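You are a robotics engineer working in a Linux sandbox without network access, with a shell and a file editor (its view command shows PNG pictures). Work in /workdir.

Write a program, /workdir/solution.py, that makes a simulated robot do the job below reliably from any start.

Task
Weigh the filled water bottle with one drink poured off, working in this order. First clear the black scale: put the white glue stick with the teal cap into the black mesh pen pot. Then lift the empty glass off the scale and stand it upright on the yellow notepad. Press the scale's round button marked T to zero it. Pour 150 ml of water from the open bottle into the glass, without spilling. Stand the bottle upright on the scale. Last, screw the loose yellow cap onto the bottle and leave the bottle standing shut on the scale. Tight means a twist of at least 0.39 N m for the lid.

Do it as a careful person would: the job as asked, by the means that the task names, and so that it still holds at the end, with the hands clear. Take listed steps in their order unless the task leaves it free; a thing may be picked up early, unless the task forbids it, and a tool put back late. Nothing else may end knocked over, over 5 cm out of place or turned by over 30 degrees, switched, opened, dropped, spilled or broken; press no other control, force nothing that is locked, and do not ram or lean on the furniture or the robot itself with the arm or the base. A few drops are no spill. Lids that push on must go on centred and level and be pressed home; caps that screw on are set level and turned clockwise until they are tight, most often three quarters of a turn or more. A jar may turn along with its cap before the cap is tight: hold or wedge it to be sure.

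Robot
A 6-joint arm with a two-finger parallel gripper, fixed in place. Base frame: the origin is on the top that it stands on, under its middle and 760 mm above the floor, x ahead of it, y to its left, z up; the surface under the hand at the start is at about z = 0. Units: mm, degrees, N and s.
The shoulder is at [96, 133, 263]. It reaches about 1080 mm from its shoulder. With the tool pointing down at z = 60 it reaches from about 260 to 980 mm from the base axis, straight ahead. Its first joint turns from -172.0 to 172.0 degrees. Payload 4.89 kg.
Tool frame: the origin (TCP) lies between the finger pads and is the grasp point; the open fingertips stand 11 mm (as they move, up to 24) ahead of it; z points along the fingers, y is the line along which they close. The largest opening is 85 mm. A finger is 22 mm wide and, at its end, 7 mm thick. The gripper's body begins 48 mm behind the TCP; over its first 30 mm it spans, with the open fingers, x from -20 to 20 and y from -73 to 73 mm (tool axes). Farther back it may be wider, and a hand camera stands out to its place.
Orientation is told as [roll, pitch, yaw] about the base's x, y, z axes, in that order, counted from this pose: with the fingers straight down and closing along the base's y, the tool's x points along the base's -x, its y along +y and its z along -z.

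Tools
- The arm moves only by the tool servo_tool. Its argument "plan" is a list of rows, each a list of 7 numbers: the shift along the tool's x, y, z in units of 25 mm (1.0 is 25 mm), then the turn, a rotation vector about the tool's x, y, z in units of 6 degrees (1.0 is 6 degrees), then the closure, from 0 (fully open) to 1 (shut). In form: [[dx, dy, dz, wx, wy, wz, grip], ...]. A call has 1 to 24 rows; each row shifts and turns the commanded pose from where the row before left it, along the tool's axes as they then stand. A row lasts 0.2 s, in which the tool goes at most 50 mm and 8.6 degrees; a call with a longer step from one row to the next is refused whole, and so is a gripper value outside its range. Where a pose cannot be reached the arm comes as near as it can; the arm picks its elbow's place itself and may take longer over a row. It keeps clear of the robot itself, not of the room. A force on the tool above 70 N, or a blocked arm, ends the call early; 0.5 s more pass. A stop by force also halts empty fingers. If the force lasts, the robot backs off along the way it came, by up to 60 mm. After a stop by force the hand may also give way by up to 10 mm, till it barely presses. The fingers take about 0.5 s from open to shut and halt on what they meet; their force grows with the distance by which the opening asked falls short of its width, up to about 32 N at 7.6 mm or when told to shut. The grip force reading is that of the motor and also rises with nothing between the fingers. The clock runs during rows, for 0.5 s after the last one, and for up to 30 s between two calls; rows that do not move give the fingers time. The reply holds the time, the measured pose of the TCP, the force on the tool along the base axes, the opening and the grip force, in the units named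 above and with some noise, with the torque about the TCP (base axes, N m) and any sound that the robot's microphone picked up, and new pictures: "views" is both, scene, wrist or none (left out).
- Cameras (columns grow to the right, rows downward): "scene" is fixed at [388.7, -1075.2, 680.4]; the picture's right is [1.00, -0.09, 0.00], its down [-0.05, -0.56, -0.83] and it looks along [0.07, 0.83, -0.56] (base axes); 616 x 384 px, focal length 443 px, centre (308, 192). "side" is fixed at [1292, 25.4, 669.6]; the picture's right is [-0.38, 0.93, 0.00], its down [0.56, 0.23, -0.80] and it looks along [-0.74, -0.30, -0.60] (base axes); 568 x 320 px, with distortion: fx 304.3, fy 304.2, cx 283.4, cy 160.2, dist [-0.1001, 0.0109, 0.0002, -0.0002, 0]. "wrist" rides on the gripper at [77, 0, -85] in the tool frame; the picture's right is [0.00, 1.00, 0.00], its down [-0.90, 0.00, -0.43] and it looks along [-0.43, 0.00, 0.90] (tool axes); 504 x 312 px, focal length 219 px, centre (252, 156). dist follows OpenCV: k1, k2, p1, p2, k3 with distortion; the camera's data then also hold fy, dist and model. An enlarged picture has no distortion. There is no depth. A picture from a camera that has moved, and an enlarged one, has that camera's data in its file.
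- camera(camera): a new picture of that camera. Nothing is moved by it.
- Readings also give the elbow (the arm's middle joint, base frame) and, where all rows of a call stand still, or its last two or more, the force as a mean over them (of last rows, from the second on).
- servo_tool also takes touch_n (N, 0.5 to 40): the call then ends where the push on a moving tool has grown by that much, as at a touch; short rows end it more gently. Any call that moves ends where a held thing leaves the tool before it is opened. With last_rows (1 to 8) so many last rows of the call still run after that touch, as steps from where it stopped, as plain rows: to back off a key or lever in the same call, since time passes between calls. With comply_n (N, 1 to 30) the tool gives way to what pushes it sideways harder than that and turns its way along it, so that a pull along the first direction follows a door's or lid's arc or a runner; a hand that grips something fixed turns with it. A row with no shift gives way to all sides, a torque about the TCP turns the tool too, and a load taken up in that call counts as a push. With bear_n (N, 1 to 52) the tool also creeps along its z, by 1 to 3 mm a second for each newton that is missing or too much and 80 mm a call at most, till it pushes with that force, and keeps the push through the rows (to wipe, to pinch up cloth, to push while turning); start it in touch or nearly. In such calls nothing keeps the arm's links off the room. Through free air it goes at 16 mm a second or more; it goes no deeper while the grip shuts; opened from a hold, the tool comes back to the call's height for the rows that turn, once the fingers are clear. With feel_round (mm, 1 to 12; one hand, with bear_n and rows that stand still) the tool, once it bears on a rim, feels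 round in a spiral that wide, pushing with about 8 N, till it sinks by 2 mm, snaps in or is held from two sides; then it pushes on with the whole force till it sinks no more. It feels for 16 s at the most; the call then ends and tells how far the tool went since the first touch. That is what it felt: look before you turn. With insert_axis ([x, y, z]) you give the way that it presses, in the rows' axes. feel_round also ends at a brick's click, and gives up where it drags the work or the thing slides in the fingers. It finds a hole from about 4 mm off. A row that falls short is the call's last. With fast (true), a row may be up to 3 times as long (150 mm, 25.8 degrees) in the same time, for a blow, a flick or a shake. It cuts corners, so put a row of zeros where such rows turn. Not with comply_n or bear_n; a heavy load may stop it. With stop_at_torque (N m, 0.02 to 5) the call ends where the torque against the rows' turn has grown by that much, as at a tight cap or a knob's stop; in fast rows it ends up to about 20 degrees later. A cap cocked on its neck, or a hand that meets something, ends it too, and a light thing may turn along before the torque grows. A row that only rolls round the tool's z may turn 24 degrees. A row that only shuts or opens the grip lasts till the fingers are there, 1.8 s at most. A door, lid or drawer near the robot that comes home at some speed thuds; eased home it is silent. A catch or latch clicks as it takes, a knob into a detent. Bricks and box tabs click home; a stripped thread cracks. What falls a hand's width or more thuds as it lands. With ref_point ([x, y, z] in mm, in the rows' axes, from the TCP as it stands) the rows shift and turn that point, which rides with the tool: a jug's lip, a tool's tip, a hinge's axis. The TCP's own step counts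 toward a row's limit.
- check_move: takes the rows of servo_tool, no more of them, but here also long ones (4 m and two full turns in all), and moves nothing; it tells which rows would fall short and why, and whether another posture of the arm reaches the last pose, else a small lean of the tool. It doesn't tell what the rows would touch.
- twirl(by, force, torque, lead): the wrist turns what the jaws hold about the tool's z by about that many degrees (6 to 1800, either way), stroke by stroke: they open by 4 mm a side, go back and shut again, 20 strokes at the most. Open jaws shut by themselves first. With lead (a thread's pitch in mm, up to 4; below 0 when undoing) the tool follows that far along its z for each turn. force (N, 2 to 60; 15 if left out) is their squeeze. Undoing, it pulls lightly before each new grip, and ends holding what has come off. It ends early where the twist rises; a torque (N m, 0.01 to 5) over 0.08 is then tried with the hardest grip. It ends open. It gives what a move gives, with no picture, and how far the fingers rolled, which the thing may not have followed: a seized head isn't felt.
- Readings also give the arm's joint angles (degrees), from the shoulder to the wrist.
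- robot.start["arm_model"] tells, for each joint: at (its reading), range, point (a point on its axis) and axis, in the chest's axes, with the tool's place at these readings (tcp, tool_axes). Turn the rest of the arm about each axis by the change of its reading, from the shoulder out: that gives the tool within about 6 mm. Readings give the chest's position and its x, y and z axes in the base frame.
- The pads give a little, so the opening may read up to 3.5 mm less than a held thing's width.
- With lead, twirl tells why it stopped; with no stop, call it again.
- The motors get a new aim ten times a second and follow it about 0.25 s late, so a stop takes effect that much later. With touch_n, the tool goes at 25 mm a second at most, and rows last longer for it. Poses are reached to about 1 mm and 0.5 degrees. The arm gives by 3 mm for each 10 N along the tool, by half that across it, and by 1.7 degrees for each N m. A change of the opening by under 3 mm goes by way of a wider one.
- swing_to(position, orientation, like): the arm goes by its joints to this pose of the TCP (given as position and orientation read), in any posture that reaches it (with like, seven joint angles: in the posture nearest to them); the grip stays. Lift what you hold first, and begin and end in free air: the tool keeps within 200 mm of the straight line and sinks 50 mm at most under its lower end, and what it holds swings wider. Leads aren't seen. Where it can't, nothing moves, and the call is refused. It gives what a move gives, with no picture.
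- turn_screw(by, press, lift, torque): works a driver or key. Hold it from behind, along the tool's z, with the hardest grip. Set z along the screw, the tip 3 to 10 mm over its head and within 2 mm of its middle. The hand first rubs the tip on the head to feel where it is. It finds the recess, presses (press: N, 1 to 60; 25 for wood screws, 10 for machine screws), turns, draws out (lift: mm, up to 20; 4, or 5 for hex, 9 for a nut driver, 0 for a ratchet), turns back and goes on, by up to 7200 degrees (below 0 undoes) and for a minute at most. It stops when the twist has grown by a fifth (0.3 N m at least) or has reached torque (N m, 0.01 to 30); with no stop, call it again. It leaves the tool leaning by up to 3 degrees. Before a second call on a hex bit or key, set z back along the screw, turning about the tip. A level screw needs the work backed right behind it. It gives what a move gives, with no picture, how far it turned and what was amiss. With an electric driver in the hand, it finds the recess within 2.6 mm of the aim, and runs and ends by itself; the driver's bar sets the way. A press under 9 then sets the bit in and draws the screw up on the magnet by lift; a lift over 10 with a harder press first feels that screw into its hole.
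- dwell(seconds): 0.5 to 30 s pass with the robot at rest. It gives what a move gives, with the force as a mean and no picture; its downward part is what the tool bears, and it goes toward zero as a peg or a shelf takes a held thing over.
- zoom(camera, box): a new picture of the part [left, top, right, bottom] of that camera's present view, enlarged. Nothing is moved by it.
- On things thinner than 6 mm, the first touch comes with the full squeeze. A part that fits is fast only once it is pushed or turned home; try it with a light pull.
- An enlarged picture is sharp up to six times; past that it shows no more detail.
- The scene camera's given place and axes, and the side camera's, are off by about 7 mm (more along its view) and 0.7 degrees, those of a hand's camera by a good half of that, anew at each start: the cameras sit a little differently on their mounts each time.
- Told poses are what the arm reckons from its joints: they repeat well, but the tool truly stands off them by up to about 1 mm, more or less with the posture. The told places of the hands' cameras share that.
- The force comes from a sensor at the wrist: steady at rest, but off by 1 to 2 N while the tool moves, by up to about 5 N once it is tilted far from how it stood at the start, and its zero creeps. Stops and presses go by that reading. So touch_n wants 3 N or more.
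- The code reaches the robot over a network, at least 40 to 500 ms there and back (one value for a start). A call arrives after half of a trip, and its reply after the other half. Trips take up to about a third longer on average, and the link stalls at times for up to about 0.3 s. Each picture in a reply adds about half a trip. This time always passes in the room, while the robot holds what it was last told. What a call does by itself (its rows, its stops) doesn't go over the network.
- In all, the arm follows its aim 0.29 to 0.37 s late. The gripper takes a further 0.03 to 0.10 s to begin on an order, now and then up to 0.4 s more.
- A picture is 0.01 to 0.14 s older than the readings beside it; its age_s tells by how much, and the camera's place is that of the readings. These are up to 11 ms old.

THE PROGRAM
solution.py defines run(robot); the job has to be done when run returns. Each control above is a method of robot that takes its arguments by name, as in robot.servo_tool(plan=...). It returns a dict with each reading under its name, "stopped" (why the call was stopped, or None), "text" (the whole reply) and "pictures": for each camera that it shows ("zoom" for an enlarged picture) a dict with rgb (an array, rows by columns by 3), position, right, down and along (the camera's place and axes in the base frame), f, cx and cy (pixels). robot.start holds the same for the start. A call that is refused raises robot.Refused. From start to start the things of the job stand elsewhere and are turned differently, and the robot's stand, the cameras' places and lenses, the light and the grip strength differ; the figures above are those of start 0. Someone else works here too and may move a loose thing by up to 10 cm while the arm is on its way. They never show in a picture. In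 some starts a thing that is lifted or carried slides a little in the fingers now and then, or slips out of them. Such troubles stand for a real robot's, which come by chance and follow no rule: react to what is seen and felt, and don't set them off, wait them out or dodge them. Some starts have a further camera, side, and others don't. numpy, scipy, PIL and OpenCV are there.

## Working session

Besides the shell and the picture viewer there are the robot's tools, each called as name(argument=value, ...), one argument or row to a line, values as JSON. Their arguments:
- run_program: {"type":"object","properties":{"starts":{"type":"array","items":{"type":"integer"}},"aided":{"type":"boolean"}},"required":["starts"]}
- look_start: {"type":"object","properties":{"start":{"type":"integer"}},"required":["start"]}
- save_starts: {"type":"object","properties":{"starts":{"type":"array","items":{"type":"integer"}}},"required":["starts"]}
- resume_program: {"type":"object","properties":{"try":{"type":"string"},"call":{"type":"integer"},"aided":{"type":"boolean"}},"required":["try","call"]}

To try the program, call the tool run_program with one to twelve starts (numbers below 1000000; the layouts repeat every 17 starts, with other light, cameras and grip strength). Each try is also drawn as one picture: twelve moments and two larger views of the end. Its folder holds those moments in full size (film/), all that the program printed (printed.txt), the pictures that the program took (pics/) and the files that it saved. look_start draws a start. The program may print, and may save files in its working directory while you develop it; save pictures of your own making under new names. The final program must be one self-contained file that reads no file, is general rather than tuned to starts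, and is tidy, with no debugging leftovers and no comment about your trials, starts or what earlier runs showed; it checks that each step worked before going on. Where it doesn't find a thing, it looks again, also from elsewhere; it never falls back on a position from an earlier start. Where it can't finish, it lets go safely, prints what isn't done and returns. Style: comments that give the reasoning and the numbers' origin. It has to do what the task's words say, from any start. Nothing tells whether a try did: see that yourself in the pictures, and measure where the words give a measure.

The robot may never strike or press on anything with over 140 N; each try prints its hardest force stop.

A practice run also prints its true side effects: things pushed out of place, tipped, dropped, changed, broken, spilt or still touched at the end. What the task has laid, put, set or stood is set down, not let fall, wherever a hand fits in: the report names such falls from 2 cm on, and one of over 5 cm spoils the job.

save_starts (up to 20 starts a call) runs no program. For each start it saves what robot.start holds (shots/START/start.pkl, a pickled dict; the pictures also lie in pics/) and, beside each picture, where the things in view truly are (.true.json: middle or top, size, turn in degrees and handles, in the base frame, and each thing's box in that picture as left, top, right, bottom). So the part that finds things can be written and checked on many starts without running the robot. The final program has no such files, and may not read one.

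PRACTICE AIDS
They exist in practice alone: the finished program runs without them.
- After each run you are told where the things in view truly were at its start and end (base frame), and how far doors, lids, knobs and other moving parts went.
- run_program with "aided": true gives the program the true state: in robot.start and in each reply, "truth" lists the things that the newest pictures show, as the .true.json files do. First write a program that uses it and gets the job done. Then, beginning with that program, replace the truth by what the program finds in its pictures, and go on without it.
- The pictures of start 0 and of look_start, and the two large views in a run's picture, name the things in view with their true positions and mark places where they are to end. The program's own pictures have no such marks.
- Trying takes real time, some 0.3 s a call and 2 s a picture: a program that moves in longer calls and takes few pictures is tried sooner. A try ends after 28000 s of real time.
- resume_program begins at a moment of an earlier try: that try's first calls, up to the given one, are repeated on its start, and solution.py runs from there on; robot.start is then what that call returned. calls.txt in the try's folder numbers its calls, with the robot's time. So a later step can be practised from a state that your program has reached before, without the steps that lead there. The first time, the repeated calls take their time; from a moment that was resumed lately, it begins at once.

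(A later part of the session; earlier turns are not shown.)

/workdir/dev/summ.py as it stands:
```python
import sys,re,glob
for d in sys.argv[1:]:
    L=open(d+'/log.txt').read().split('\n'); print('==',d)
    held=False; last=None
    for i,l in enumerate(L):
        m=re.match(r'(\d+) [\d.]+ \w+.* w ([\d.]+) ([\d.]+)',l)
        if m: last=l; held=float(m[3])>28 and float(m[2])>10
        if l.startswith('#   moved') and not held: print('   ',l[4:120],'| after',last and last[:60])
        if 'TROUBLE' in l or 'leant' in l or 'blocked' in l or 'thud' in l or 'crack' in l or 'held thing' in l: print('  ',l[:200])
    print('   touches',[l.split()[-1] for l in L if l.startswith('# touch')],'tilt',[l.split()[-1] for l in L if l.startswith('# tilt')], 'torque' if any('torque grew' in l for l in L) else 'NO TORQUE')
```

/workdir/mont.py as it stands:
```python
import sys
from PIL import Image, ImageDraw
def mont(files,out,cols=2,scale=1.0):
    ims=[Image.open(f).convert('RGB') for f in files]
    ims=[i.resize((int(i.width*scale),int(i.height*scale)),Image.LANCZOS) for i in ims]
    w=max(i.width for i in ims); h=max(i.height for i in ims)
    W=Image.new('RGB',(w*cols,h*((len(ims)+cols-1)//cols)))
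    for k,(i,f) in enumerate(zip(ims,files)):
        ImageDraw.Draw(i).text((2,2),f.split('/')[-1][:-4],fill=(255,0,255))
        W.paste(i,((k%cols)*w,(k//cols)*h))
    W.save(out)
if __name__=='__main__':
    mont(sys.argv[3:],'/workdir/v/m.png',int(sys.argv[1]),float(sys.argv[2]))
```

run_program(
  starts=[0,2,3,4,5,6,7,8],
  aided=true,
)

```text
start 0: the program ran to its end; ended at 306 s after 223 calls; force stops 0; side effects: none; picture: runs/013_start0/film.png
truly, at the start (base frame, mm): glue stick middle [608.0, -277.0, 67.0], turned 17.0 degrees; empty pen pot middle [916.0, -439.0, 49.0], turned -174.0 degrees; tumbler middle [679.0, -415.0, 64.0], turned -112.0 degrees; small notepad middle [880.0, -228.0, 4.0], turned 179.0 degrees; kitchen scale tare button middle [705.0, -451.0, 19.0], slid to -0.0 (shut 0.0, open 2.0); water bottle middle [192.0, -394.0, 107.0], turned 92.0 degrees; kitchen scale pan top [650.0, -347.0, 18.0], turned 0.0 degrees; purple flower stamp middle [421.0, -8.0, 26.0], turned 75.0 degrees; blue moon stamp middle [369.0, 8.0, 26.0], turned 50.0 degrees; orange sun stamp middle [317.0, -8.0, 26.0], turned 25.0 degrees; thank you stamp middle [465.0, -120.0, 35.0], turned -27.0 degrees; stamp tray middle [370.0, 0.0, 9.0], turned 0.0 degrees; yellow star stamp middle [265.0, 8.0, 26.0], turned 0.0 degrees
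truly, at the end (base frame, mm): glue stick middle [917.0, -439.0, 53.0], turned 16.0 degrees; empty pen pot middle [916.0, -439.0, 49.0], turned -174.0 degrees; tumbler middle [881.0, -227.0, 54.0], turned -92.0 degrees; small notepad middle [880.0, -228.0, 4.0], turned 179.0 degrees; kitchen scale tare button middle [705.0, -451.0, 19.0], slid to -0.0 (shut 0.0, open 2.0); water bottle middle [655.0, -349.0, 125.0], turned 104.0 degrees; kitchen scale pan top [650.0, -347.0, 18.0], turned 0.0 degrees; lid middle [655.0, -349.0, 228.0], turned -135.0 degrees; kitchen scale middle [650.0, -365.0, 9.0], turned 0.0 degrees; well done stamp middle [460.0, -190.0, 35.0], turned 14.0 degrees; blank sheet middle [675.0, -85.0, 0.0], its own corners [[570.0, -233.0, 0.0], [780.0, -234.0, 0.0], [780.0, 63.0, 0.0], [570.0, 63.0, 0.0]], 100% lying open; thank you stamp middle [465.0, -120.0, 35.0], turned -27.0 degrees
truly, parts that move: kitchen scale tare button slides from 0 (shut) to 2 (open) mm: -0 at the start, -0 to 1.4 on the way, -0 at the end; spray bottle trigger turns from 0 (shut) to 20 (open) degrees: -0 at the start, -0 to -0 on the way, -0 at the end; desk lamp switch slides from 0 (shut) to 2 (open) mm: -0 at the start, -0 to -0 on the way, -0 at the end
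trouble in move_glass what was held has left the fingers

start 2: the program ran to its end; ended at 343 s after 198 calls; force stops 0; side effects: none; picture: runs/013_start2/film.png
truly, at the start (base frame, mm): glue stick middle [614.0, -277.0, 67.0], turned 170.0 degrees; empty pen pot middle [936.0, -315.0, 49.0], turned 48.0 degrees; tumbler middle [559.0, -374.0, 64.0], turned -172.0 degrees; small notepad middle [795.0, -282.0, 4.0], turned -4.0 degrees; kitchen scale tare button middle [655.0, -451.0, 19.0], slid to -0.0 (shut 0.0, open 2.0); water bottle middle [331.0, -295.0, 107.0], turned -157.0 degrees; kitchen scale pan top [600.0, -347.0, 18.0], turned 0.0 degrees; well done stamp middle [410.0, -190.0, 35.0], turned 14.0 degrees; thank you stamp middle [415.0, -120.0, 35.0], turned -27.0 degrees; kitchen scale middle [600.0, -365.0, 9.0], turned 0.0 degrees; lid of the green ink pad middle [300.0, -165.0, 10.0], turned -3.0 degrees; green ink pad middle [298.0, -165.0, 6.0], turned -3.0 degrees; blank sheet middle [625.0, -85.0, 0.0], its own corners [[520.0, -233.0, 0.0], [730.0, -234.0, 0.0], [730.0, 63.0, 0.0], [520.0, 63.0, 0.0]], 100% lying open; purple flower stamp middle [371.0, -8.0, 26.0], turned 75.0 degrees
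truly, at the end (base frame, mm): glue stick middle [935.0, -315.0, 53.0], turned -149.0 degrees; empty pen pot middle [936.0, -315.0, 49.0], turned 48.0 degrees; tumbler middle [795.0, -282.0, 54.0], turned -157.0 degrees; small notepad middle [795.0, -282.0, 4.0], turned -4.0 degrees; water bottle middle [604.0, -349.0, 125.0], turned -170.0 degrees; kitchen scale pan top [600.0, -347.0, 18.0], turned 0.0 degrees; lid middle [604.0, -349.0, 228.0], turned -126.0 degrees; kitchen scale middle [600.0, -365.0, 9.0], turned 0.0 degrees; well done stamp middle [410.0, -190.0, 35.0], turned 14.0 degrees; blank sheet middle [625.0, -85.0, 0.0], its own corners [[520.0, -233.0, 0.0], [730.0, -234.0, 0.0], [730.0, 63.0, 0.0], [520.0, 63.0, 0.0]], 100% lying open; thank you stamp middle [415.0, -120.0, 35.0], turned -27.0 degrees
truly, parts that move: kitchen scale tare button slides from 0 (shut) to 2 (open) mm: -0 at the start, -0 to 1.4 on the way, -0 at the end; spray bottle trigger turns from 0 (shut) to 20 (open) degrees: -0 at the start, -0 to -0 on the way, -0 at the end

start 3: the program ran to its end; ended at 325 s after 201 calls; force stops 0; side effects: none; picture: runs/013_start3/film.png
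truly, at the start (base frame, mm): glue stick middle [611.0, -272.0, 67.0], turned 7.0 degrees; empty pen pot middle [997.0, -387.0, 49.0], turned 0.0 degrees; tumbler middle [622.0, -353.0, 64.0], turned 97.0 degrees; small notepad middle [875.0, -135.0, 4.0], turned 3.0 degrees; kitchen scale tare button middle [705.0, -451.0, 19.0], slid to -0.0 (shut 0.0, open 2.0); water bottle middle [174.0, -397.0, 107.0], turned 89.0 degrees; kitchen scale pan top [650.0, -347.0, 18.0], turned 0.0 degrees
truly, at the end (base frame, mm): glue stick middle [997.0, -387.0, 53.0], turned 56.0 degrees; empty pen pot middle [997.0, -387.0, 49.0], turned 0.0 degrees; tumbler middle [874.0, -135.0, 54.0], turned 147.0 degrees; small notepad middle [875.0, -135.0, 4.0], turned 3.0 degrees; kitchen scale tare button middle [705.0, -451.0, 19.0], slid to -0.0 (shut 0.0, open 2.0); water bottle middle [653.0, -352.0, 125.0], turned 99.0 degrees; kitchen scale pan top [650.0, -347.0, 18.0], turned 0.0 degrees; lid middle [653.0, -352.0, 228.0], turned -133.0 degrees; kitchen scale middle [650.0, -365.0, 9.0], turned 0.0 degrees; well done stamp middle [460.0, -190.0, 35.0], turned 14.0 degrees; blank sheet middle [675.0, -85.0, 0.0], its own corners [[570.0, -233.0, 0.0], [780.0, -234.0, 0.0], [780.0, 63.0, 0.0], [570.0, 63.0, 0.0]], 100% lying open; thank you stamp middle [465.0, -120.0, 35.0], turned -27.0 degrees
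truly, parts that move: kitchen scale tare button slides from 0 (shut) to 2 (open) mm: -0 at the start, -0 to 2 on the way, -0 at the end; spray bottle trigger turns from 0 (shut) to 20 (open) degrees: -0 at the start, -0 to -0 on the way, -0 at the end; desk lamp switch slides from 0 (shut) to 2 (open) mm: -0 at the start, -0 to -0 on the way, -0 at the end

start 4: the program ran to its end; ended at 367 s after 198 calls; force stops 0; side effects: none; picture: runs/013_start4/film.png
truly, at the start (base frame, mm): glue stick middle [688.0, -345.0, 67.0], turned -126.0 degrees; empty pen pot middle [1069.0, -378.0, 49.0], turned 31.0 degrees; tumbler middle [640.0, -249.0, 64.0], turned 74.0 degrees; small notepad middle [875.0, -85.0, 4.0], turned 3.0 degrees; water bottle middle [166.0, -307.0, 107.0], turned -105.0 degrees; kitchen scale pan top [650.0, -297.0, 18.0], turned 0.0 degrees; purple flower stamp middle [421.0, 42.0, 26.0], turned 75.0 degrees; thank you stamp middle [465.0, -70.0, 35.0], turned -27.0 degrees; blank sheet middle [675.0, -35.0, 0.0], its own corners [[570.0, -183.0, 0.0], [780.0, -184.0, 0.0], [780.0, 113.0, 0.0], [570.0, 113.0, 0.0]], 100% lying open; pen middle [700.0, 160.0, 5.0], turned 4.0 degrees
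truly, at the end (base frame, mm): glue stick middle [1059.0, -376.0, 53.0], turned 143.0 degrees; empty pen pot middle [1068.0, -378.0, 49.0], turned 31.0 degrees; tumbler middle [876.0, -85.0, 54.0], turned 124.0 degrees; small notepad middle [875.0, -85.0, 4.0], turned 3.0 degrees; kitchen scale tare button middle [705.0, -401.0, 19.0], slid to -0.0 (shut 0.0, open 2.0); water bottle middle [654.0, -297.0, 125.0], turned -168.0 degrees; kitchen scale pan top [650.0, -297.0, 18.0], turned 0.0 degrees; lid middle [654.0, -297.0, 228.0], turned -118.0 degrees; kitchen scale middle [650.0, -315.0, 9.0], turned 0.0 degrees; well done stamp middle [460.0, -140.0, 35.0], turned 14.0 degrees; blank sheet middle [675.0, -35.0, 0.0], its own corners [[570.0, -183.0, 0.0], [780.0, -184.0, 0.0], [780.0, 113.0, 0.0], [570.0, 113.0, 0.0]], 100% lying open; thank you stamp middle [465.0, -70.0, 35.0], turned -27.0 degrees
truly, parts that move: kitchen scale tare button slides from 0 (shut) to 2 (open) mm: -0 at the start, -0 to 1.5 on the way, -0 at the end; spray bottle trigger turns from 0 (shut) to 20 (open) degrees: -0 at the start, -0 to -0 on the way, -0 at the end; desk lamp switch slides from 0 (shut) to 2 (open) mm: -0 at the start, -0 to -0 on the way, -0 at the end

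start 5: the program ran to its end; ended at 344 s after 199 calls; force stops 0; side effects: none; picture: runs/013_start5/film.png
truly, at the start (base frame, mm): glue stick middle [619.0, -375.0, 67.0], turned -166.0 degrees; empty pen pot middle [1059.0, -286.0, 49.0], turned -58.0 degrees; tumbler middle [624.0, -254.0, 64.0], turned -36.0 degrees; small notepad middle [825.0, -85.0, 4.0], turned 3.0 degrees; kitchen scale tare button middle [655.0, -401.0, 19.0], slid to -0.0 (shut 0.0, open 2.0); water bottle middle [445.0, -310.0, 107.0], turned -26.0 degrees; kitchen scale pan top [600.0, -297.0, 18.0], turned 0.0 degrees; thank you stamp middle [415.0, -70.0, 35.0], turned -27.0 degrees; purple flower stamp middle [371.0, 42.0, 26.0], turned 75.0 degrees
truly, at the end (base frame, mm): glue stick middle [1051.0, -285.0, 53.0], turned 84.0 degrees; empty pen pot middle [1058.0, -286.0, 49.0], turned -57.0 degrees; tumbler middle [826.0, -85.0, 54.0], turned 63.0 degrees; small notepad middle [825.0, -85.0, 4.0], turned 3.0 degrees; kitchen scale tare button middle [655.0, -401.0, 19.0], slid to -0.0 (shut 0.0, open 2.0); water bottle middle [606.0, -297.0, 125.0], turned -124.0 degrees; kitchen scale pan top [600.0, -297.0, 18.0], turned 0.0 degrees; lid middle [606.0, -297.0, 228.0], turned -123.0 degrees; kitchen scale middle [600.0, -315.0, 9.0], turned 0.0 degrees; well done stamp middle [410.0, -140.0, 35.0], turned 14.0 degrees; blank sheet middle [625.0, -35.0, 0.0], its own corners [[520.0, -183.0, 0.0], [730.0, -184.0, 0.0], [730.0, 113.0, 0.0], [520.0, 113.0, 0.0]], 100% lying open; thank you stamp middle [415.0, -70.0, 35.0], turned -27.0 degrees
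truly, parts that move: kitchen scale tare button slides from 0 (shut) to 2 (open) mm: -0 at the start, -0 to 1.5 on the way, -0 at the end; spray bottle trigger turns from 0 (shut) to 20 (open) degrees: -0 at the start, -0 to -0 on the way, -0 at the end; desk lamp switch slides from 0 (shut) to 2 (open) mm: -0 at the start, -0 to -0 on the way, -0 at the end

start 6: the program ran to its end; ended at 330 s after 222 calls; force stops 0; side effects: water bottle/cap is still touched; picture: runs/013_start6/film.png
truly, at the start (base frame, mm): glue stick middle [686.0, -390.0, 67.0], turned 101.0 degrees; empty pen pot middle [827.0, -421.0, 49.0], turned -88.0 degrees; tumbler middle [611.0, -298.0, 64.0], turned -114.0 degrees; small notepad middle [875.0, -135.0, 4.0], turned 3.0 degrees; kitchen scale tare button middle [705.0, -451.0, 19.0], slid to -0.0 (shut 0.0, open 2.0); water bottle middle [364.0, -293.0, 107.0], turned 138.0 degrees; kitchen scale pan top [650.0, -347.0, 18.0], turned 0.0 degrees; thank you stamp middle [465.0, -120.0, 35.0], turned -27.0 degrees; well done stamp middle [460.0, -190.0, 35.0], turned 14.0 degrees; purple flower stamp middle [421.0, -8.0, 26.0], turned 75.0 degrees; blank sheet middle [675.0, -85.0, 0.0], its own corners [[570.0, -233.0, 0.0], [780.0, -234.0, 0.0], [780.0, 63.0, 0.0], [570.0, 63.0, 0.0]], 100% lying open; lid of the green ink pad middle [350.0, -165.0, 10.0], turned -3.0 degrees; blue moon stamp middle [369.0, 8.0, 26.0], turned 50.0 degrees; green ink pad middle [348.0, -165.0, 6.0], turned -3.0 degrees; stamp tray middle [370.0, 0.0, 9.0], turned 0.0 degrees; orange sun stamp middle [317.0, -8.0, 26.0], turned 25.0 degrees
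truly, at the end (base frame, mm): glue stick middle [827.0, -421.0, 53.0], turned 102.0 degrees; empty pen pot middle [827.0, -421.0, 49.0], turned -88.0 degrees; tumbler middle [875.0, -136.0, 54.0], turned -34.0 degrees; small notepad middle [875.0, -135.0, 4.0], turned 3.0 degrees; kitchen scale tare button middle [705.0, -451.0, 19.0], slid to -0.0 (shut 0.0, open 2.0); water bottle middle [653.0, -344.0, 125.0], turned 164.0 degrees; kitchen scale pan top [650.0, -347.0, 18.0], turned 0.0 degrees; lid middle [651.0, -348.0, 287.0], turned 159.0 degrees; kitchen scale middle [650.0, -365.0, 9.0], turned 0.0 degrees; well done stamp middle [460.0, -190.0, 35.0], turned 14.0 degrees; blank sheet middle [675.0, -85.0, 0.0], its own corners [[570.0, -233.0, 0.0], [780.0, -234.0, 0.0], [780.0, 63.0, 0.0], [570.0, 63.0, 0.0]], 100% lying open; thank you stamp middle [465.0, -120.0, 35.0], turned -27.0 degrees
truly, parts that move: kitchen scale tare button slides from 0 (shut) to 2 (open) mm: -0 at the start, -0 to 1.5 on the way, -0 at the end; spray bottle trigger turns from 0 (shut) to 20 (open) degrees: -0 at the start, -0 to -0 on the way, -0 at the end; desk lamp switch slides from 0 (shut) to 2 (open) mm: -0 at the start, -0 to -0 on the way, -0 at the end
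trouble in screw_cap what was held has left the fingers

start 7: the program ran to its end; ended at 373 s after 203 calls; force stops 0; side effects: none; picture: runs/013_start7/film.png
truly, at the start (base frame, mm): glue stick middle [683.0, -389.0, 67.0], turned -39.0 degrees; empty pen pot middle [924.0, -375.0, 49.0], turned -179.0 degrees; tumbler middle [610.0, -379.0, 64.0], turned 84.0 degrees; small notepad middle [875.0, -135.0, 4.0], turned 3.0 degrees; kitchen scale tare button middle [705.0, -451.0, 19.0], slid to -0.0 (shut 0.0, open 2.0); water bottle middle [360.0, -368.0, 107.0], turned 141.0 degrees; kitchen scale pan top [650.0, -347.0, 18.0], turned 0.0 degrees
truly, at the end (base frame, mm): glue stick middle [923.0, -376.0, 53.0], turned 121.0 degrees; empty pen pot middle [924.0, -375.0, 49.0], turned -180.0 degrees; tumbler middle [875.0, -135.0, 54.0], turned 164.0 degrees; small notepad middle [875.0, -135.0, 4.0], turned 3.0 degrees; kitchen scale tare button middle [705.0, -451.0, 19.0], slid to -0.0 (shut 0.0, open 2.0); water bottle middle [656.0, -348.0, 125.0], turned 126.0 degrees; kitchen scale pan top [650.0, -347.0, 18.0], turned 0.0 degrees; lid middle [656.0, -348.0, 228.0], turned -123.0 degrees; kitchen scale middle [650.0, -365.0, 9.0], turned 0.0 degrees; well done stamp middle [460.0, -190.0, 35.0], turned 14.0 degrees; blank sheet middle [675.0, -85.0, 0.0], its own corners [[570.0, -233.0, 0.0], [780.0, -234.0, 0.0], [780.0, 63.0, 0.0], [570.0, 63.0, 0.0]], 100% lying open; thank you stamp middle [465.0, -120.0, 35.0], turned -27.0 degrees
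truly, parts that move: kitchen scale tare button slides from 0 (shut) to 2 (open) mm: -0 at the start, -0 to 1.5 on the way, -0 at the end; spray bottle trigger turns from 0 (shut) to 20 (open) degrees: -0 at the start, -0 to -0 on the way, -0 at the end; desk lamp switch slides from 0 (shut) to 2 (open) mm: -0 at the start, -0 to -0 on the way, -0 at the end

start 8: the program ran to its end; ended at 329 s after 200 calls; force stops 0; side effects: none; picture: runs/013_start8/film.png
truly, at the start (base frame, mm): glue stick middle [671.0, -422.0, 67.0], turned -78.0 degrees; empty pen pot middle [821.0, -384.0, 49.0], turned -142.0 degrees; tumbler middle [629.0, -328.0, 64.0], turned 118.0 degrees; small notepad middle [976.0, -337.0, 4.0], turned 79.0 degrees; kitchen scale tare button middle [705.0, -451.0, 19.0], slid to -0.0 (shut 0.0, open 2.0); water bottle middle [508.0, -466.0, 107.0], turned 18.0 degrees; kitchen scale pan top [650.0, -347.0, 18.0], turned 0.0 degrees; lid middle [280.0, -340.0, 7.0], turned 0.0 degrees; well done stamp middle [460.0, -190.0, 35.0], turned 14.0 degrees; lid of the green ink pad middle [350.0, -165.0, 10.0], turned -3.0 degrees; green ink pad middle [348.0, -165.0, 6.0], turned -3.0 degrees; thank you stamp middle [465.0, -120.0, 35.0], turned -27.0 degrees; lid of the red ink pad middle [230.0, -160.0, 10.0], turned 4.0 degrees; red ink pad middle [228.0, -160.0, 6.0], turned 4.0 degrees
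truly, at the end (base frame, mm): glue stick middle [821.0, -384.0, 53.0], turned -68.0 degrees; empty pen pot middle [821.0, -384.0, 49.0], turned -142.0 degrees; tumbler middle [976.0, -337.0, 54.0], turned 128.0 degrees; small notepad middle [976.0, -337.0, 4.0], turned 79.0 degrees; kitchen scale tare button middle [705.0, -451.0, 19.0], slid to -0.0 (shut 0.0, open 2.0); water bottle middle [664.0, -355.0, 125.0], turned -36.0 degrees; kitchen scale pan top [650.0, -347.0, 18.0], turned 0.0 degrees; lid middle [664.0, -355.0, 228.0], turned -136.0 degrees; kitchen scale middle [650.0, -365.0, 9.0], turned 0.0 degrees; well done stamp middle [460.0, -190.0, 35.0], turned 14.0 degrees; blank sheet middle [675.0, -85.0, 0.0], its own corners [[570.0, -233.0, 0.0], [780.0, -234.0, 0.0], [780.0, 63.0, 0.0], [570.0, 63.0, 0.0]], 100% lying open; thank you stamp middle [465.0, -120.0, 35.0], turned -27.0 degrees; lid of the green ink pad middle [350.0, -165.0, 10.0], turned -3.0 degrees; green ink pad middle [348.0, -165.0, 6.0], turned -3.0 degrees
truly, parts that move: kitchen scale tare button slides from 0 (shut) to 2 (open) mm: -0 at the start, -0 to 1.5 on the way, -0 at the end; desk lamp switch slides from 0 (shut) to 2 (open) mm: -0 at the start, -0 to -0 on the way, -0 at the end; spray bottle trigger turns from 0 (shut) to 20 (open) degrees: -0 at the start, -0 to -0 on the way, -0 at the end
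```

```bash
cd /workdir; python3 dev/summ.py runs/013_*; grep -v picture runs/013_start0/log.txt | grep -B12 -A14 TROUBLE | cut -c1-200; grep -v picture runs/013_start6/log.txt | grep -B12 -A40 TROUBLE | cut -c1-200; python3 mont.py 4 0.5 $(for d in runs/012_start1 runs/013_*; do ls $d/pics/*.png | tail -1; done)
```

```text
== runs/013_start0
   90 85.6 sv  13 p 880.7,-228.9,160.6 o -0.2,0.1,-20.2 F -0.5,-0.1,-0.3 M 0,-0.07,-0.01 w 0.0 25.5 | stopped in row 13: the held thing left the tool; the commanded pose is now the measured one
    moved tumbler [679.0, -414.0, 92.0] -> [843.0, -277.0, 54.0] tilt 0 yaw -102.0 | after 90 85.6 sv  13 p 880.7,-228.9,160.6 o -0.2,0.1,-20.2 F -0.5,
   # TROUBLE what was held has left the fingers
    moved water bottle [651.0, -348.0, 124.0] -> [655.0, -349.0, 125.0] tilt 0 yaw 104.0 | after 218 298.6 sv stop_at_torque=0.46 16 p 653.7,-349.7,259.1 o 0
    moved lid [652.0, -348.0, 228.0] -> [655.0, -349.0, 228.0] tilt 0 yaw -135.0 | after 218 298.6 sv stop_at_torque=0.46 16 p 653.7,-349.7,259.1 o 0
   touches ['0.1', '-0.4', '-1.3', '0.8', '4.9', '0.8'] tilt ['85.41'] torque
== runs/013_start2
    moved tumbler [559.0, -374.0, 93.0] -> [795.0, -283.0, 126.0] tilt 1 yaw -157.0 | after 90 117.8 sv  12 p 795.6,-282.8,159.8 o 0.2,0.4,-30.2 F 0,0,-
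    moved tumbler [795.0, -283.0, 126.0] -> [795.0, -282.0, 82.0] tilt 0 yaw -157.0 | after 93 121.0 sv  6 p 795.1,-282.1,115.9 o -0.2,0,-30.2 F 0,-0.3,
    moved tumbler [795.0, -282.0, 82.0] -> [795.0, -282.0, 61.0] tilt 0 yaw -157.0 | after 95 124.3 sv touch_n=3.5 9 p 794.8,-281.9,94.8 o -0.2,-0.1,-2
    moved tumbler [795.0, -282.0, 61.0] -> [795.0, -282.0, 54.0] tilt 0 yaw -157.0 | after 96 126.9 sv touch_n=3.5 14 p 794.9,-281.9,87.9 o -0.2,-0.1,-
    moved water bottle [706.0, -351.0, 152.0] -> [599.0, -347.0, 170.0] tilt 0 yaw -111.0 | after 143 230.6 sv  8 p 600.5,-347.2,166.4 o 0.3,70,140 F 0.5,-3.2
    moved water bottle [600.0, -347.0, 169.0] -> [599.0, -347.0, 154.0] tilt 0 yaw -111.0 | after 146 233.4 sv  4 p 599.8,-346.9,150.5 o 0.2,70,140.5 F 0,-3.3
    moved water bottle [599.0, -347.0, 154.0] -> [599.0, -347.0, 132.0] tilt 0 yaw -111.0 | after 148 236.7 sv touch_n=3.5 9 p 600.1,-346.6,129.4 o 0.2,70,140
    moved water bottle [599.0, -347.0, 132.0] -> [599.0, -347.0, 125.0] tilt 0 yaw -111.0 | after 149 239.3 sv touch_n=3.5 14 p 600,-347.4,121.4 o 0.2,70,140 
    moved water bottle [601.0, -349.0, 125.0] -> [604.0, -350.0, 125.0] tilt 0 yaw -170.0 | after 193 334.3 sv stop_at_torque=0.46 16 p 602.7,-349.8,259 o 1,-
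   touches ['2.5', '1.9', '-1.7', '0.4', '-3.3', '0.3'] tilt ['85.38'] torque
== runs/013_start3
   touches ['-0.9', '0.6', '-inf', '0.0', '5.5', '-0.8'] tilt ['85.31'] torque
== runs/013_start4
   touches ['0.1', '0.3', '-1.3', '0.2', '6.8', '0.6'] tilt ['85.38'] torque
== runs/013_start5
    moved glue stick [619.0, -375.0, 67.0] -> [618.0, -374.0, 101.0] tilt 1 yaw -166.0 | after 61 69.7 sv  7 p 620,-382.8,153.1 o -0.3,45.6,-80.3 F -0.1,-1
    moved glue stick [619.0, -374.0, 100.0] -> [847.0, -263.0, 145.0] tilt 1 yaw 139.0 | after 64 75.5 sv  15 p 840.9,-270,197.7 o -0.2,45.5,-135.3 F 0.1,-
    moved glue stick [847.0, -263.0, 145.0] -> [923.0, -262.0, 185.0] tilt 0 yaw 84.0 | after 65 79.5 sv  15 p 914.3,-260.9,238.1 o -0.3,45.1,169.7 F 0.5,
    moved glue stick [1052.0, -285.0, 82.0] -> [1051.0, -284.0, 60.0] tilt 0 yaw 84.0 | after 70 88.2 sv touch_n=3.5 9 p 1042.9,-282.6,113.1 o 0.3,44.9,17
    moved glue stick [1051.0, -284.0, 60.0] -> [1052.0, -285.0, 53.0] tilt 0 yaw 84.0 | after 71 91.2 sv touch_n=3.5 13 p 1043.7,-283.8,105.1 o -0.4,45.1,
    moved tumbler [624.0, -254.0, 64.0] -> [624.0, -255.0, 92.0] tilt 0 yaw -36.0 | after 89 119.3 sv  7 p 623.7,-254.7,124.6 o -0.1,-15,-90.1 F -0.4,
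    moved tumbler [624.0, -255.0, 92.0] -> [731.0, -191.0, 111.0] tilt 0 yaw 14.0 | after 92 124.9 sv  14 p 730.5,-191.1,143.5 o 0,-15,-39.9 F 0.6,0.6
    moved tumbler [731.0, -191.0, 111.0] -> [799.0, -90.0, 128.0] tilt 0 yaw 64.0 | after 93 128.7 sv  14 p 798.3,-90,160.9 o 0,-15.1,9.8 F -0.2,-0.3,
    moved tumbler [799.0, -90.0, 128.0] -> [826.0, -84.0, 84.0] tilt 0 yaw 64.0 | after 96 131.9 sv  7 p 825.2,-84.4,116.3 o 0,-15.1,10.2 F 0.2,-0.8
    moved tumbler [825.0, -85.0, 61.0] -> [826.0, -85.0, 54.0] tilt 0 yaw 64.0 | after 99 137.9 sv touch_n=3.5 13 p 825.1,-85,86.7 o 0,-15.1,9.8 F 
    moved water bottle [445.0, -310.0, 107.0] -> [444.0, -308.0, 150.0] tilt 0 yaw -27.0 | after 125 182.1 sv  8 p 444.8,-308.8,147.1 o 0.1,69.9,-50 F 0.5,-1
    moved water bottle [444.0, -308.0, 149.0] -> [731.0, -143.0, 150.0] tilt 0 yaw -66.0 | after 128 187.8 sv  15 p 730.3,-144.3,147.3 o -0.3,69.9,-90 F -0.2
    moved water bottle [731.0, -143.0, 150.0] -> [722.0, -84.0, 154.0] tilt 27 yaw -69.0 | after 131 192.5 sv  14 p 720.5,-85.2,151.3 o -56.8,56.8,-142 F 1,-
    moved water bottle [722.0, -84.0, 154.0] -> [709.0, -84.0, 111.0] tilt 70 yaw -81.0 | after 132 196.4 sv  14 p 706.6,-85.1,110.6 o -82.7,18.5,-158.5 F 0
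    moved water bottle [706.0, -84.0, 117.0] -> [706.0, -83.0, 125.0] tilt 84 yaw -87.0 | after 134 204.4 sv  15 p 703.4,-84.6,124.7 o -87.8,5.6,-159.7 F 0.
    moved water bottle [706.0, -84.0, 126.0] -> [717.0, -83.0, 144.0] tilt 43 yaw -73.0 | after 142 226.8 sv  14 p 715.6,-84.6,141.9 o -69.9,43.8,-152.2 F 0
    moved water bottle [717.0, -83.0, 144.0] -> [731.0, -84.0, 151.0] tilt 0 yaw -67.0 | after 143 230.6 sv  14 p 730.9,-85.1,148.2 o -0.4,69.9,-90.1 F 0.2
    moved water bottle [731.0, -84.0, 151.0] -> [731.0, -143.0, 150.0] tilt 0 yaw -67.0 | after 144 233.0 sv  7 p 730.8,-144.7,147.9 o -0.3,69.9,-90.1 F 1.1
    moved water bottle [731.0, -143.0, 150.0] -> [600.0, -296.0, 168.0] tilt 0 yaw -67.0 | after 146 236.5 sv  10 p 599.4,-296.9,165.2 o 0.6,70.3,-89.6 F 0.8
    moved water bottle [600.0, -295.0, 167.0] -> [601.0, -295.0, 153.0] tilt 1 yaw -67.0 | after 149 239.4 sv  5 p 600.4,-296.8,150.5 o -0.2,69.8,-90.3 F 0.5
    moved water bottle [601.0, -295.0, 153.0] -> [600.0, -295.0, 132.0] tilt 0 yaw -67.0 | after 151 242.7 sv touch_n=3.5 9 p 599.8,-296.8,128.8 o 0.3,70.1,-
    moved water bottle [600.0, -295.0, 132.0] -> [600.0, -296.0, 125.0] tilt 0 yaw -67.0 | after 152 245.3 sv touch_n=3.5 13 p 599.7,-297.3,121.9 o 0.3,70.3,
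    moved lid [230.0, -290.0, 7.0] -> [230.0, -290.0, 47.0] tilt 0 yaw 0.0 | after 169 272.4 sv  8 p 230.3,-290,65.8 o -0.2,0.1,-79.8 F 0.3,0.8
    moved lid [230.0, -290.0, 47.0] -> [312.0, -321.0, 209.0] tilt 0 yaw 48.0 | after 172 278.8 sv  18 p 312.1,-320.7,228.3 o -0.2,-0.2,-31.7 F 0.
    moved lid [312.0, -321.0, 209.0] -> [452.0, -331.0, 250.0] tilt 0 yaw 119.0 | after 173 283.4 sv  18 p 451.7,-330.9,269.4 o -0.1,0,39.5 F 0.6,0.
    moved lid [452.0, -331.0, 250.0] -> [600.0, -296.0, 290.0] tilt 0 yaw -170.0 | after 174 288.0 sv  18 p 600.2,-295.4,309.2 o 0.1,0.1,109.9 F 0.3,
    moved lid [600.0, -296.0, 290.0] -> [600.0, -297.0, 252.0] tilt 0 yaw -170.0 | after 177 291.3 sv  7 p 599.7,-296.4,270.7 o 0.1,0.1,110.4 F -0.3,
    moved lid [601.0, -295.0, 239.0] -> [601.0, -296.0, 231.0] tilt 0 yaw -171.0 | after 180 296.9 sv touch_n=3.5 14 p 600.2,-296.3,250.2 o 0.2,0,109
    moved water bottle [603.0, -298.0, 124.0] -> [606.0, -298.0, 125.0] tilt 0 yaw -124.0 | after 194 335.3 sv stop_at_torque=0.46 16 p 604.5,-298.2,258.4 o 0
   touches ['-0.0', '0.7', '-1.9', '0.9', '0.0', '0.2'] tilt ['85.28'] torque
== runs/013_start6
   175 244.5 sv  18 p 499.3,-377.4,268.3 o 0.1,0.1,38 F 0,0.8,0.9 M -0.1,0.01,0 w 0.0 30.1 | heard: thud stopped in row 18: the held thing left the tool; the commanded pose is now the measured one
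    moved lid [365.0, -367.0, 210.0] -> [392.0, -451.0, 7.0] tilt 180 yaw 160.0 | after 175 244.5 sv  18 p 499.3,-377.4,268.3 o 0.1,0.1,38 F 0,0.8,0
   # TROUBLE what was held has left the fingers
   touches ['0.6', '0.9', '-1.6', '1.3', '6.6', '4.8'] tilt ['85.25'] NO TORQUE
== runs/013_start7
    moved water bottle [653.0, -349.0, 125.0] -> [656.0, -349.0, 125.0] tilt 0 yaw 126.0 | after 198 364.3 sv stop_at_torque=0.46 16 p 654.4,-347.9,258.7 o 0
   touches ['0.3', '0.2', '-1.8', '0.8', '-0.8', '0.1'] tilt ['85.38'] torque
== runs/013_start8
    moved water bottle [649.0, -345.0, 126.0] -> [656.0, -352.0, 125.0] tilt 0 yaw 35.0 | after 154 232.8 sv  1 p 650.2,-346.5,135.8 o -0.2,70,139.9 F 0.53,
    moved water bottle [659.0, -354.0, 125.0] -> [663.0, -355.0, 124.0] tilt 0 yaw -35.0 | after 195 322.1 sv stop_at_torque=0.46 16 p 660.9,-354.5,256.9 o 1
    moved lid [660.0, -354.0, 228.0] -> [663.0, -355.0, 228.0] tilt 0 yaw -135.0 | after 195 322.1 sv stop_at_torque=0.46 16 p 660.9,-354.5,256.9 o 1
   196 324.3 sv  12 p 659,-352.8,265.5 o 0.2,-0.1,-72.2 F -0.5,-0.2,0.3 M 0.03,-0.07,-0.01 w 20.9 0.0 | stopped in row 8: the held thing left the tool; the commanded pose is now the measured one
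   touches ['0.0', '0.2', '-2.0', '14.8', '-0.6', '0.1'] tilt ['85.54'] NO TORQUE
82 73.9 sv  6 p 678.9,-415.1,131.1 o -0.2,0.3,-40.3 F -0.2,0,-0.1 M 0,-0.03,-0.01 w 85.1 0.1
#     glass in tool [-0.4, 0.4, 67.1] tilt 0 yaw -112.0 
84 76.8 sv touch_n=5 11 p 678.8,-414.8,96.3 o 0.1,0,-39.8 F -0.1,-0.2,0.4 M 0.03,0,-0.01 w 85.1 0.1
85 78.8 sv  1 p 678.7,-414.8,96.9 o 0,0,-39.8 F -0.56,0.02,1.77 M -0.17,0.02,-0.03 w 78.5 31.7
#     glass in tool [0.3, 0.8, 32.9] tilt 0 yaw -112.0 
87 81.0 sv  7 p 679,-414.5,125 o 0.3,0.2,-39.8 F -0.5,0.1,-2.7 M -0.02,-0.08,-0.01 w 78.5 31.6
#   moved tumbler [679.0, -414.0, 64.0] -> [679.0, -414.0, 92.0] tilt 0 yaw -112.0
88 82.0 dw   p 679,-414.5,124.8 o 0.3,0.2,-39.8 F -0.29,-0.18,-2.96 M 0.04,-0.04,-0.01 w 78.5 31.8
#     glass in tool [0.2, 0.2, 32.8] tilt 0 yaw -112.0 
# route 35.0 top 161
90 85.6 sv  13 p 880.7,-228.9,160.6 o -0.2,0.1,-20.2 F -0.5,-0.1,-0.3 M 0,-0.07,-0.01 w 0.0 25.5 | stopped in row 13: the held thing left the tool; the commanded pose is now the measured one
#   moved tumbler [679.0, -414.0, 92.0] -> [843.0, -277.0, 54.0] tilt 0 yaw -102.0
# TROUBLE what was held has left the fingers
91 87.2 dw   p 880.7,-229,160.6 o -0.1,0.1,-20.2 F -0.31,-0.2,-0.08 M 0.03,-0.05,0 w 0.0 26.0
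#     glass in tool [18.6, -57.9, 106.7] tilt 0 yaw -102.0 
94 88.8 sv  1 p 880.7,-229,160.6 o -0.1,0.1,-20.2 F -0.39,-0.23,0.04 M 0.04,-0.05,0 w 84.7 0.0
95 91.7 sv  11 p 880.7,-228.7,250.5 o -0.1,0.1,-20.2 F 0.1,-0.3,-0.3 M 0.03,0.02,-0.01 w 84.7 0.0
#     glass in tool [18.4, -58.0, 196.6] tilt 0 yaw -102.0 
# plan glass 34.9 (0, False, False, 14.0, 0.0) [-30, -20]
98 92.9 sv  1 p 880.6,-228.7,250.4 o -0.1,0.1,-20.2 F 0.02,-0.1,-0.45 M 0.01,0,-0.02 w 84.7 0.0
# route 35.0 top 290
99 95.1 sv  8 p 843.1,-277.1,170.6 o -0.2,0,-30.1 F 0.2,-0.4,0 M 0.06,0.03,-0.01 w 84.7 0.1
#     glass in tool [0.1, 0.4, 116.6] tilt 0 yaw -102.0 
102 97.2 sv  6 p 842.8,-277.3,122.1 o 0.3,0.2,-30.1 F -0.3,0,0.3 M -0.01,-0.04,0 w 84.7 0.0
#     glass in tool [-0.3, 0.0, 68.1] tilt 0 yaw -102.0 
104 100.1 sv touch_n=5 11 p 842.8,-277,85.1 o -0.1,0,-30.1 F -0.2,-0.1,0.2 M 0.02,-0.03,-0.01 w 84.7 0.1
105 101.8 sv  1 p 842.6,-277.3,85.6 o -0.2,0,-30.1 F -0.44,-0.26,0.48 M -0.01,-0.01,-0.01 w 78.5 31.0
168 230.6 sv touch_n=5 11 p 280.2,-339.9,25.3 o 0.2,-0.1,-80.1 F 0,0.1,-0.2 M 0,-0.01,0 w 51.8 0.0
169 231.8 sv  1 p 280.2,-339.9,25.3 o 0.3,-0.1,-80.1 F -0.14,0.04,-0.06 M 0.01,-0.06,-0.01 w 31.3 36.5
#     cap in tool [-0.0, -0.3, 18.3] tilt 0 yaw 0.0 
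171 234.3 sv  8 p 279.8,-340.4,65.1 o -0.1,0.2,-80.1 F -0.3,0.9,-1.3 M -0.13,-0.04,-0.03 w 31.3 36.7
#   moved lid [280.0, -340.0, 7.0] -> [280.0, -341.0, 46.0] tilt 0 yaw 0.0
172 235.5 dw   p 279.8,-340.4,65 o -0.1,0.1,-80.1 F -0.77,1.23,-1.23 M -0.18,-0.12,-0.03 w 31.3 36.9
#     cap in tool [-0.7, 0.1, 19.0] tilt 0 yaw 0.0 
# route 32.7 top 310
174 240.1 sv  18 p 364.6,-366.5,228.9 o -0.3,-0.2,-31.4 F -1.2,1.1,-0.8 M -0.17,-0.15,0 w 31.3 37.1
#   moved lid [280.0, -341.0, 46.0] -> [365.0, -367.0, 210.0] tilt 1 yaw 49.0
175 244.5 sv  18 p 499.3,-377.4,268.3 o 0.1,0.1,38 F 0,0.8,0.9 M -0.1,0.01,0 w 0.0 30.1 | heard: thud stopped in row 18: the held thing left the tool; the commanded pose is now the measured one
#   moved lid [365.0, -367.0, 210.0] -> [392.0, -451.0, 7.0] tilt 180 yaw 160.0
# TROUBLE what was held has left the fingers
176 246.1 dw   p 499.6,-378.4,268.7 o 0.1,0.1,38 F -0.12,0.71,0.27 M -0.08,0.01,-0.01 w 0.0 29.5
#     cap in tool [129.0, 8.6, 261.9] tilt 180 yaw 160.0 
179 247.8 sv  1 p 499.6,-378.4,268.7 o 0.1,0.1,38 F -0.17,0.71,0.38 M -0.07,-0.04,0 w 51.5 0.0
180 250.8 sv  11 p 499.8,-378,358.8 o 0.1,0.1,38 F -0.7,-0.5,-0.4 M 0.07,-0.1,-0.03 w 51.5 0.1
#     cap in tool [129.3, 8.2, 352.0] tilt 180 yaw 160.0 
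# plan cap 33.3 (0, False, False, 0, 0) [-70, 110]
183 252.2 sv  1 p 499.8,-378,358.7 o 0.1,0.1,38 F -0.7,-0.45,-0.46 M 0.09,-0.05,-0.03 w 51.5 0.0
# route 35.0 top 359
184 257.1 sv  21 p 392.3,-451,135.2 o 0.1,0,-69.8 F -1.1,0.2,0.2 M -0.03,-0.16,-0.01 w 51.5 0.0
#     cap in tool [0.1, -0.5, 128.2] tilt 180 yaw 160.0 
187 259.7 sv  7 p 392,-451.3,60.2 o 0.1,0,-69.8 F -0.2,0,0.1 M 0.02,-0.02,0.03 w 51.5 0.1
#     cap in tool [0.3, 0.0, 53.2] tilt 180 yaw 160.0 
189 262.6 sv touch_n=5 10 p 391.8,-451.3,25.8 o 0.1,0,-70.3 F 0,0.5,0.2 M -0.06,0.01,0.01 w 51.5 0.1
190 263.9 sv  1 p 391.8,-451.3,25.9 o 0.1,0,-70.3 F 0.03,0.08,0.06 M 0.05,-0.02,0.01 w 31.0 36.9
#     cap in tool [0.2, 0.3, 18.9] tilt 180 yaw 160.0 
192 266.5 sv  8 p 392,-451.3,65.2 o -0.2,0.1,-69.9 F -1,0.7,-1.3 M -0.09,-0.15,-0.03 w 31.0 36.9
#   moved lid [392.0, -451.0, 7.0] -> [392.0, -451.0, 46.0] tilt 180 yaw 160.0
193 267.6 dw   p 392,-451.3,65.2 o -0.2,0.1,-69.9 F -0.91,0.46,-1.31 M -0.03,-0.11,-0.03 w 31.0 36.8
#     cap in tool [0.2, 0.2, 19.2] tilt 180 yaw 160.0 
# route 35.0 top 310
195 272.2 sv  18 p 447.1,-440.7,270.4 o -0.4,-0.1,-31.5 F -0.7,0.1,-0.3 M -0.02,-0.11,-0.01 w 31.0 36.3
#   moved lid [392.0, -451.0, 46.0] -> [447.0, -441.0, 251.0] tilt 179 yaw -162.0
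196 276.6 sv  18 p 550.4,-407,289.9 o -0.1,0,39.4 F -0.2,-0.3,-0.4 M 0.04,-0.03,0 w 31.0 36.8
#   moved lid [447.0, -441.0, 251.0] -> [550.0, -408.0, 270.0] tilt 180 yaw -91.0
197 280.9 sv  18 p 650.1,-348,310 o -0.1,0.1,109.8 F -0.5,0.6,0.2 M -0.09,-0.08,-0.03 w 31.0 37.3
#   moved lid [550.0, -408.0, 270.0] -> [650.0, -349.0, 291.0] tilt 180 yaw -20.0
#     bottle in tool [-0.4, 0.4, 185.0] tilt 0 yaw 179.0 
200 283.4 sv  7 p 650,-347.9,270.4 o -0.1,0.1,109.8 F -0.3,0.5,-0.2 M -0.07,-0.05,0 w 31.0 36.9
#   moved lid [650.0, -349.0, 291.0] -> [650.0, -349.0, 251.0] tilt 180 yaw -20.0
#     bottle in tool [-0.2, 0.3, 145.4] tilt 0 yaw 179.0 
202 285.8 sv touch_n=3.5 7 p 650.1,-348,258.5 o 0.3,-0.3,110.3 F -0.4,0.5,0.7 M -0.07,-0.07,0.01 w 31.0 36.7
#   moved lid [650.0, -349.0, 251.0] -> [650.0, -349.0, 239.0] tilt 180 yaw -20.0
203 287.4 sv touch_n=3.5 14 p 650.1,-348.2,256.8 o 0.3,-0.3,110.3 F -0.4,1.1,0.7 M -0.16,-0.07,0 w 31.0 37.0 | stopped in row 5: the force on the tool changed by as much as was asked; the commanded po
# touch 6.6
204 291.4 sv bear_n=10 stop_at_torque=0.3 16 p 650.4,-349.1,257.2 o -0.1,0.1,14.3 F -2.3,0.9,10 M 0.05,-0.05,0.01 w 31.0 36.5
205 295.4 sv bear_n=10 stop_at_torque=0.3 16 p 650.2,-349.3,257.3 o -0.1,-0.1,-82 F -1.3,0.5,10.6 M 0.09,0.1,0.01 w 31.0 37.1
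206 299.4 sv bear_n=10 stop_at_torque=0.3 16 p 650.7,-349.3,257.2 o 0.1,-0.3,-178 F -1.6,0.1,9.7 M -0.06,-0.02,0.02 w 31.0 36.8
207 300.9 sv  1 p 650.7,-349.1,257.2 o -0.1,-0.5,-178.1 F -0.33,0.72,0.47 M -0.09,-0.03,-0.02 w 51.8 0.0
208 302.7 sv  5 p 650,-348.6,263 o -0.1,-0.4,-178.1 F -1.2,-0.1,-0.3 M 0.03,-0.16,-0.03 w 51.8 0.1
209 303.9 sv  1 p 649.8,-348.7,263.8 o -0.1,-0.5,-178.1 F -0.65,-0.22,-0.49 M 0.06,-0.06,-0.04 w 31.0 33.3
```

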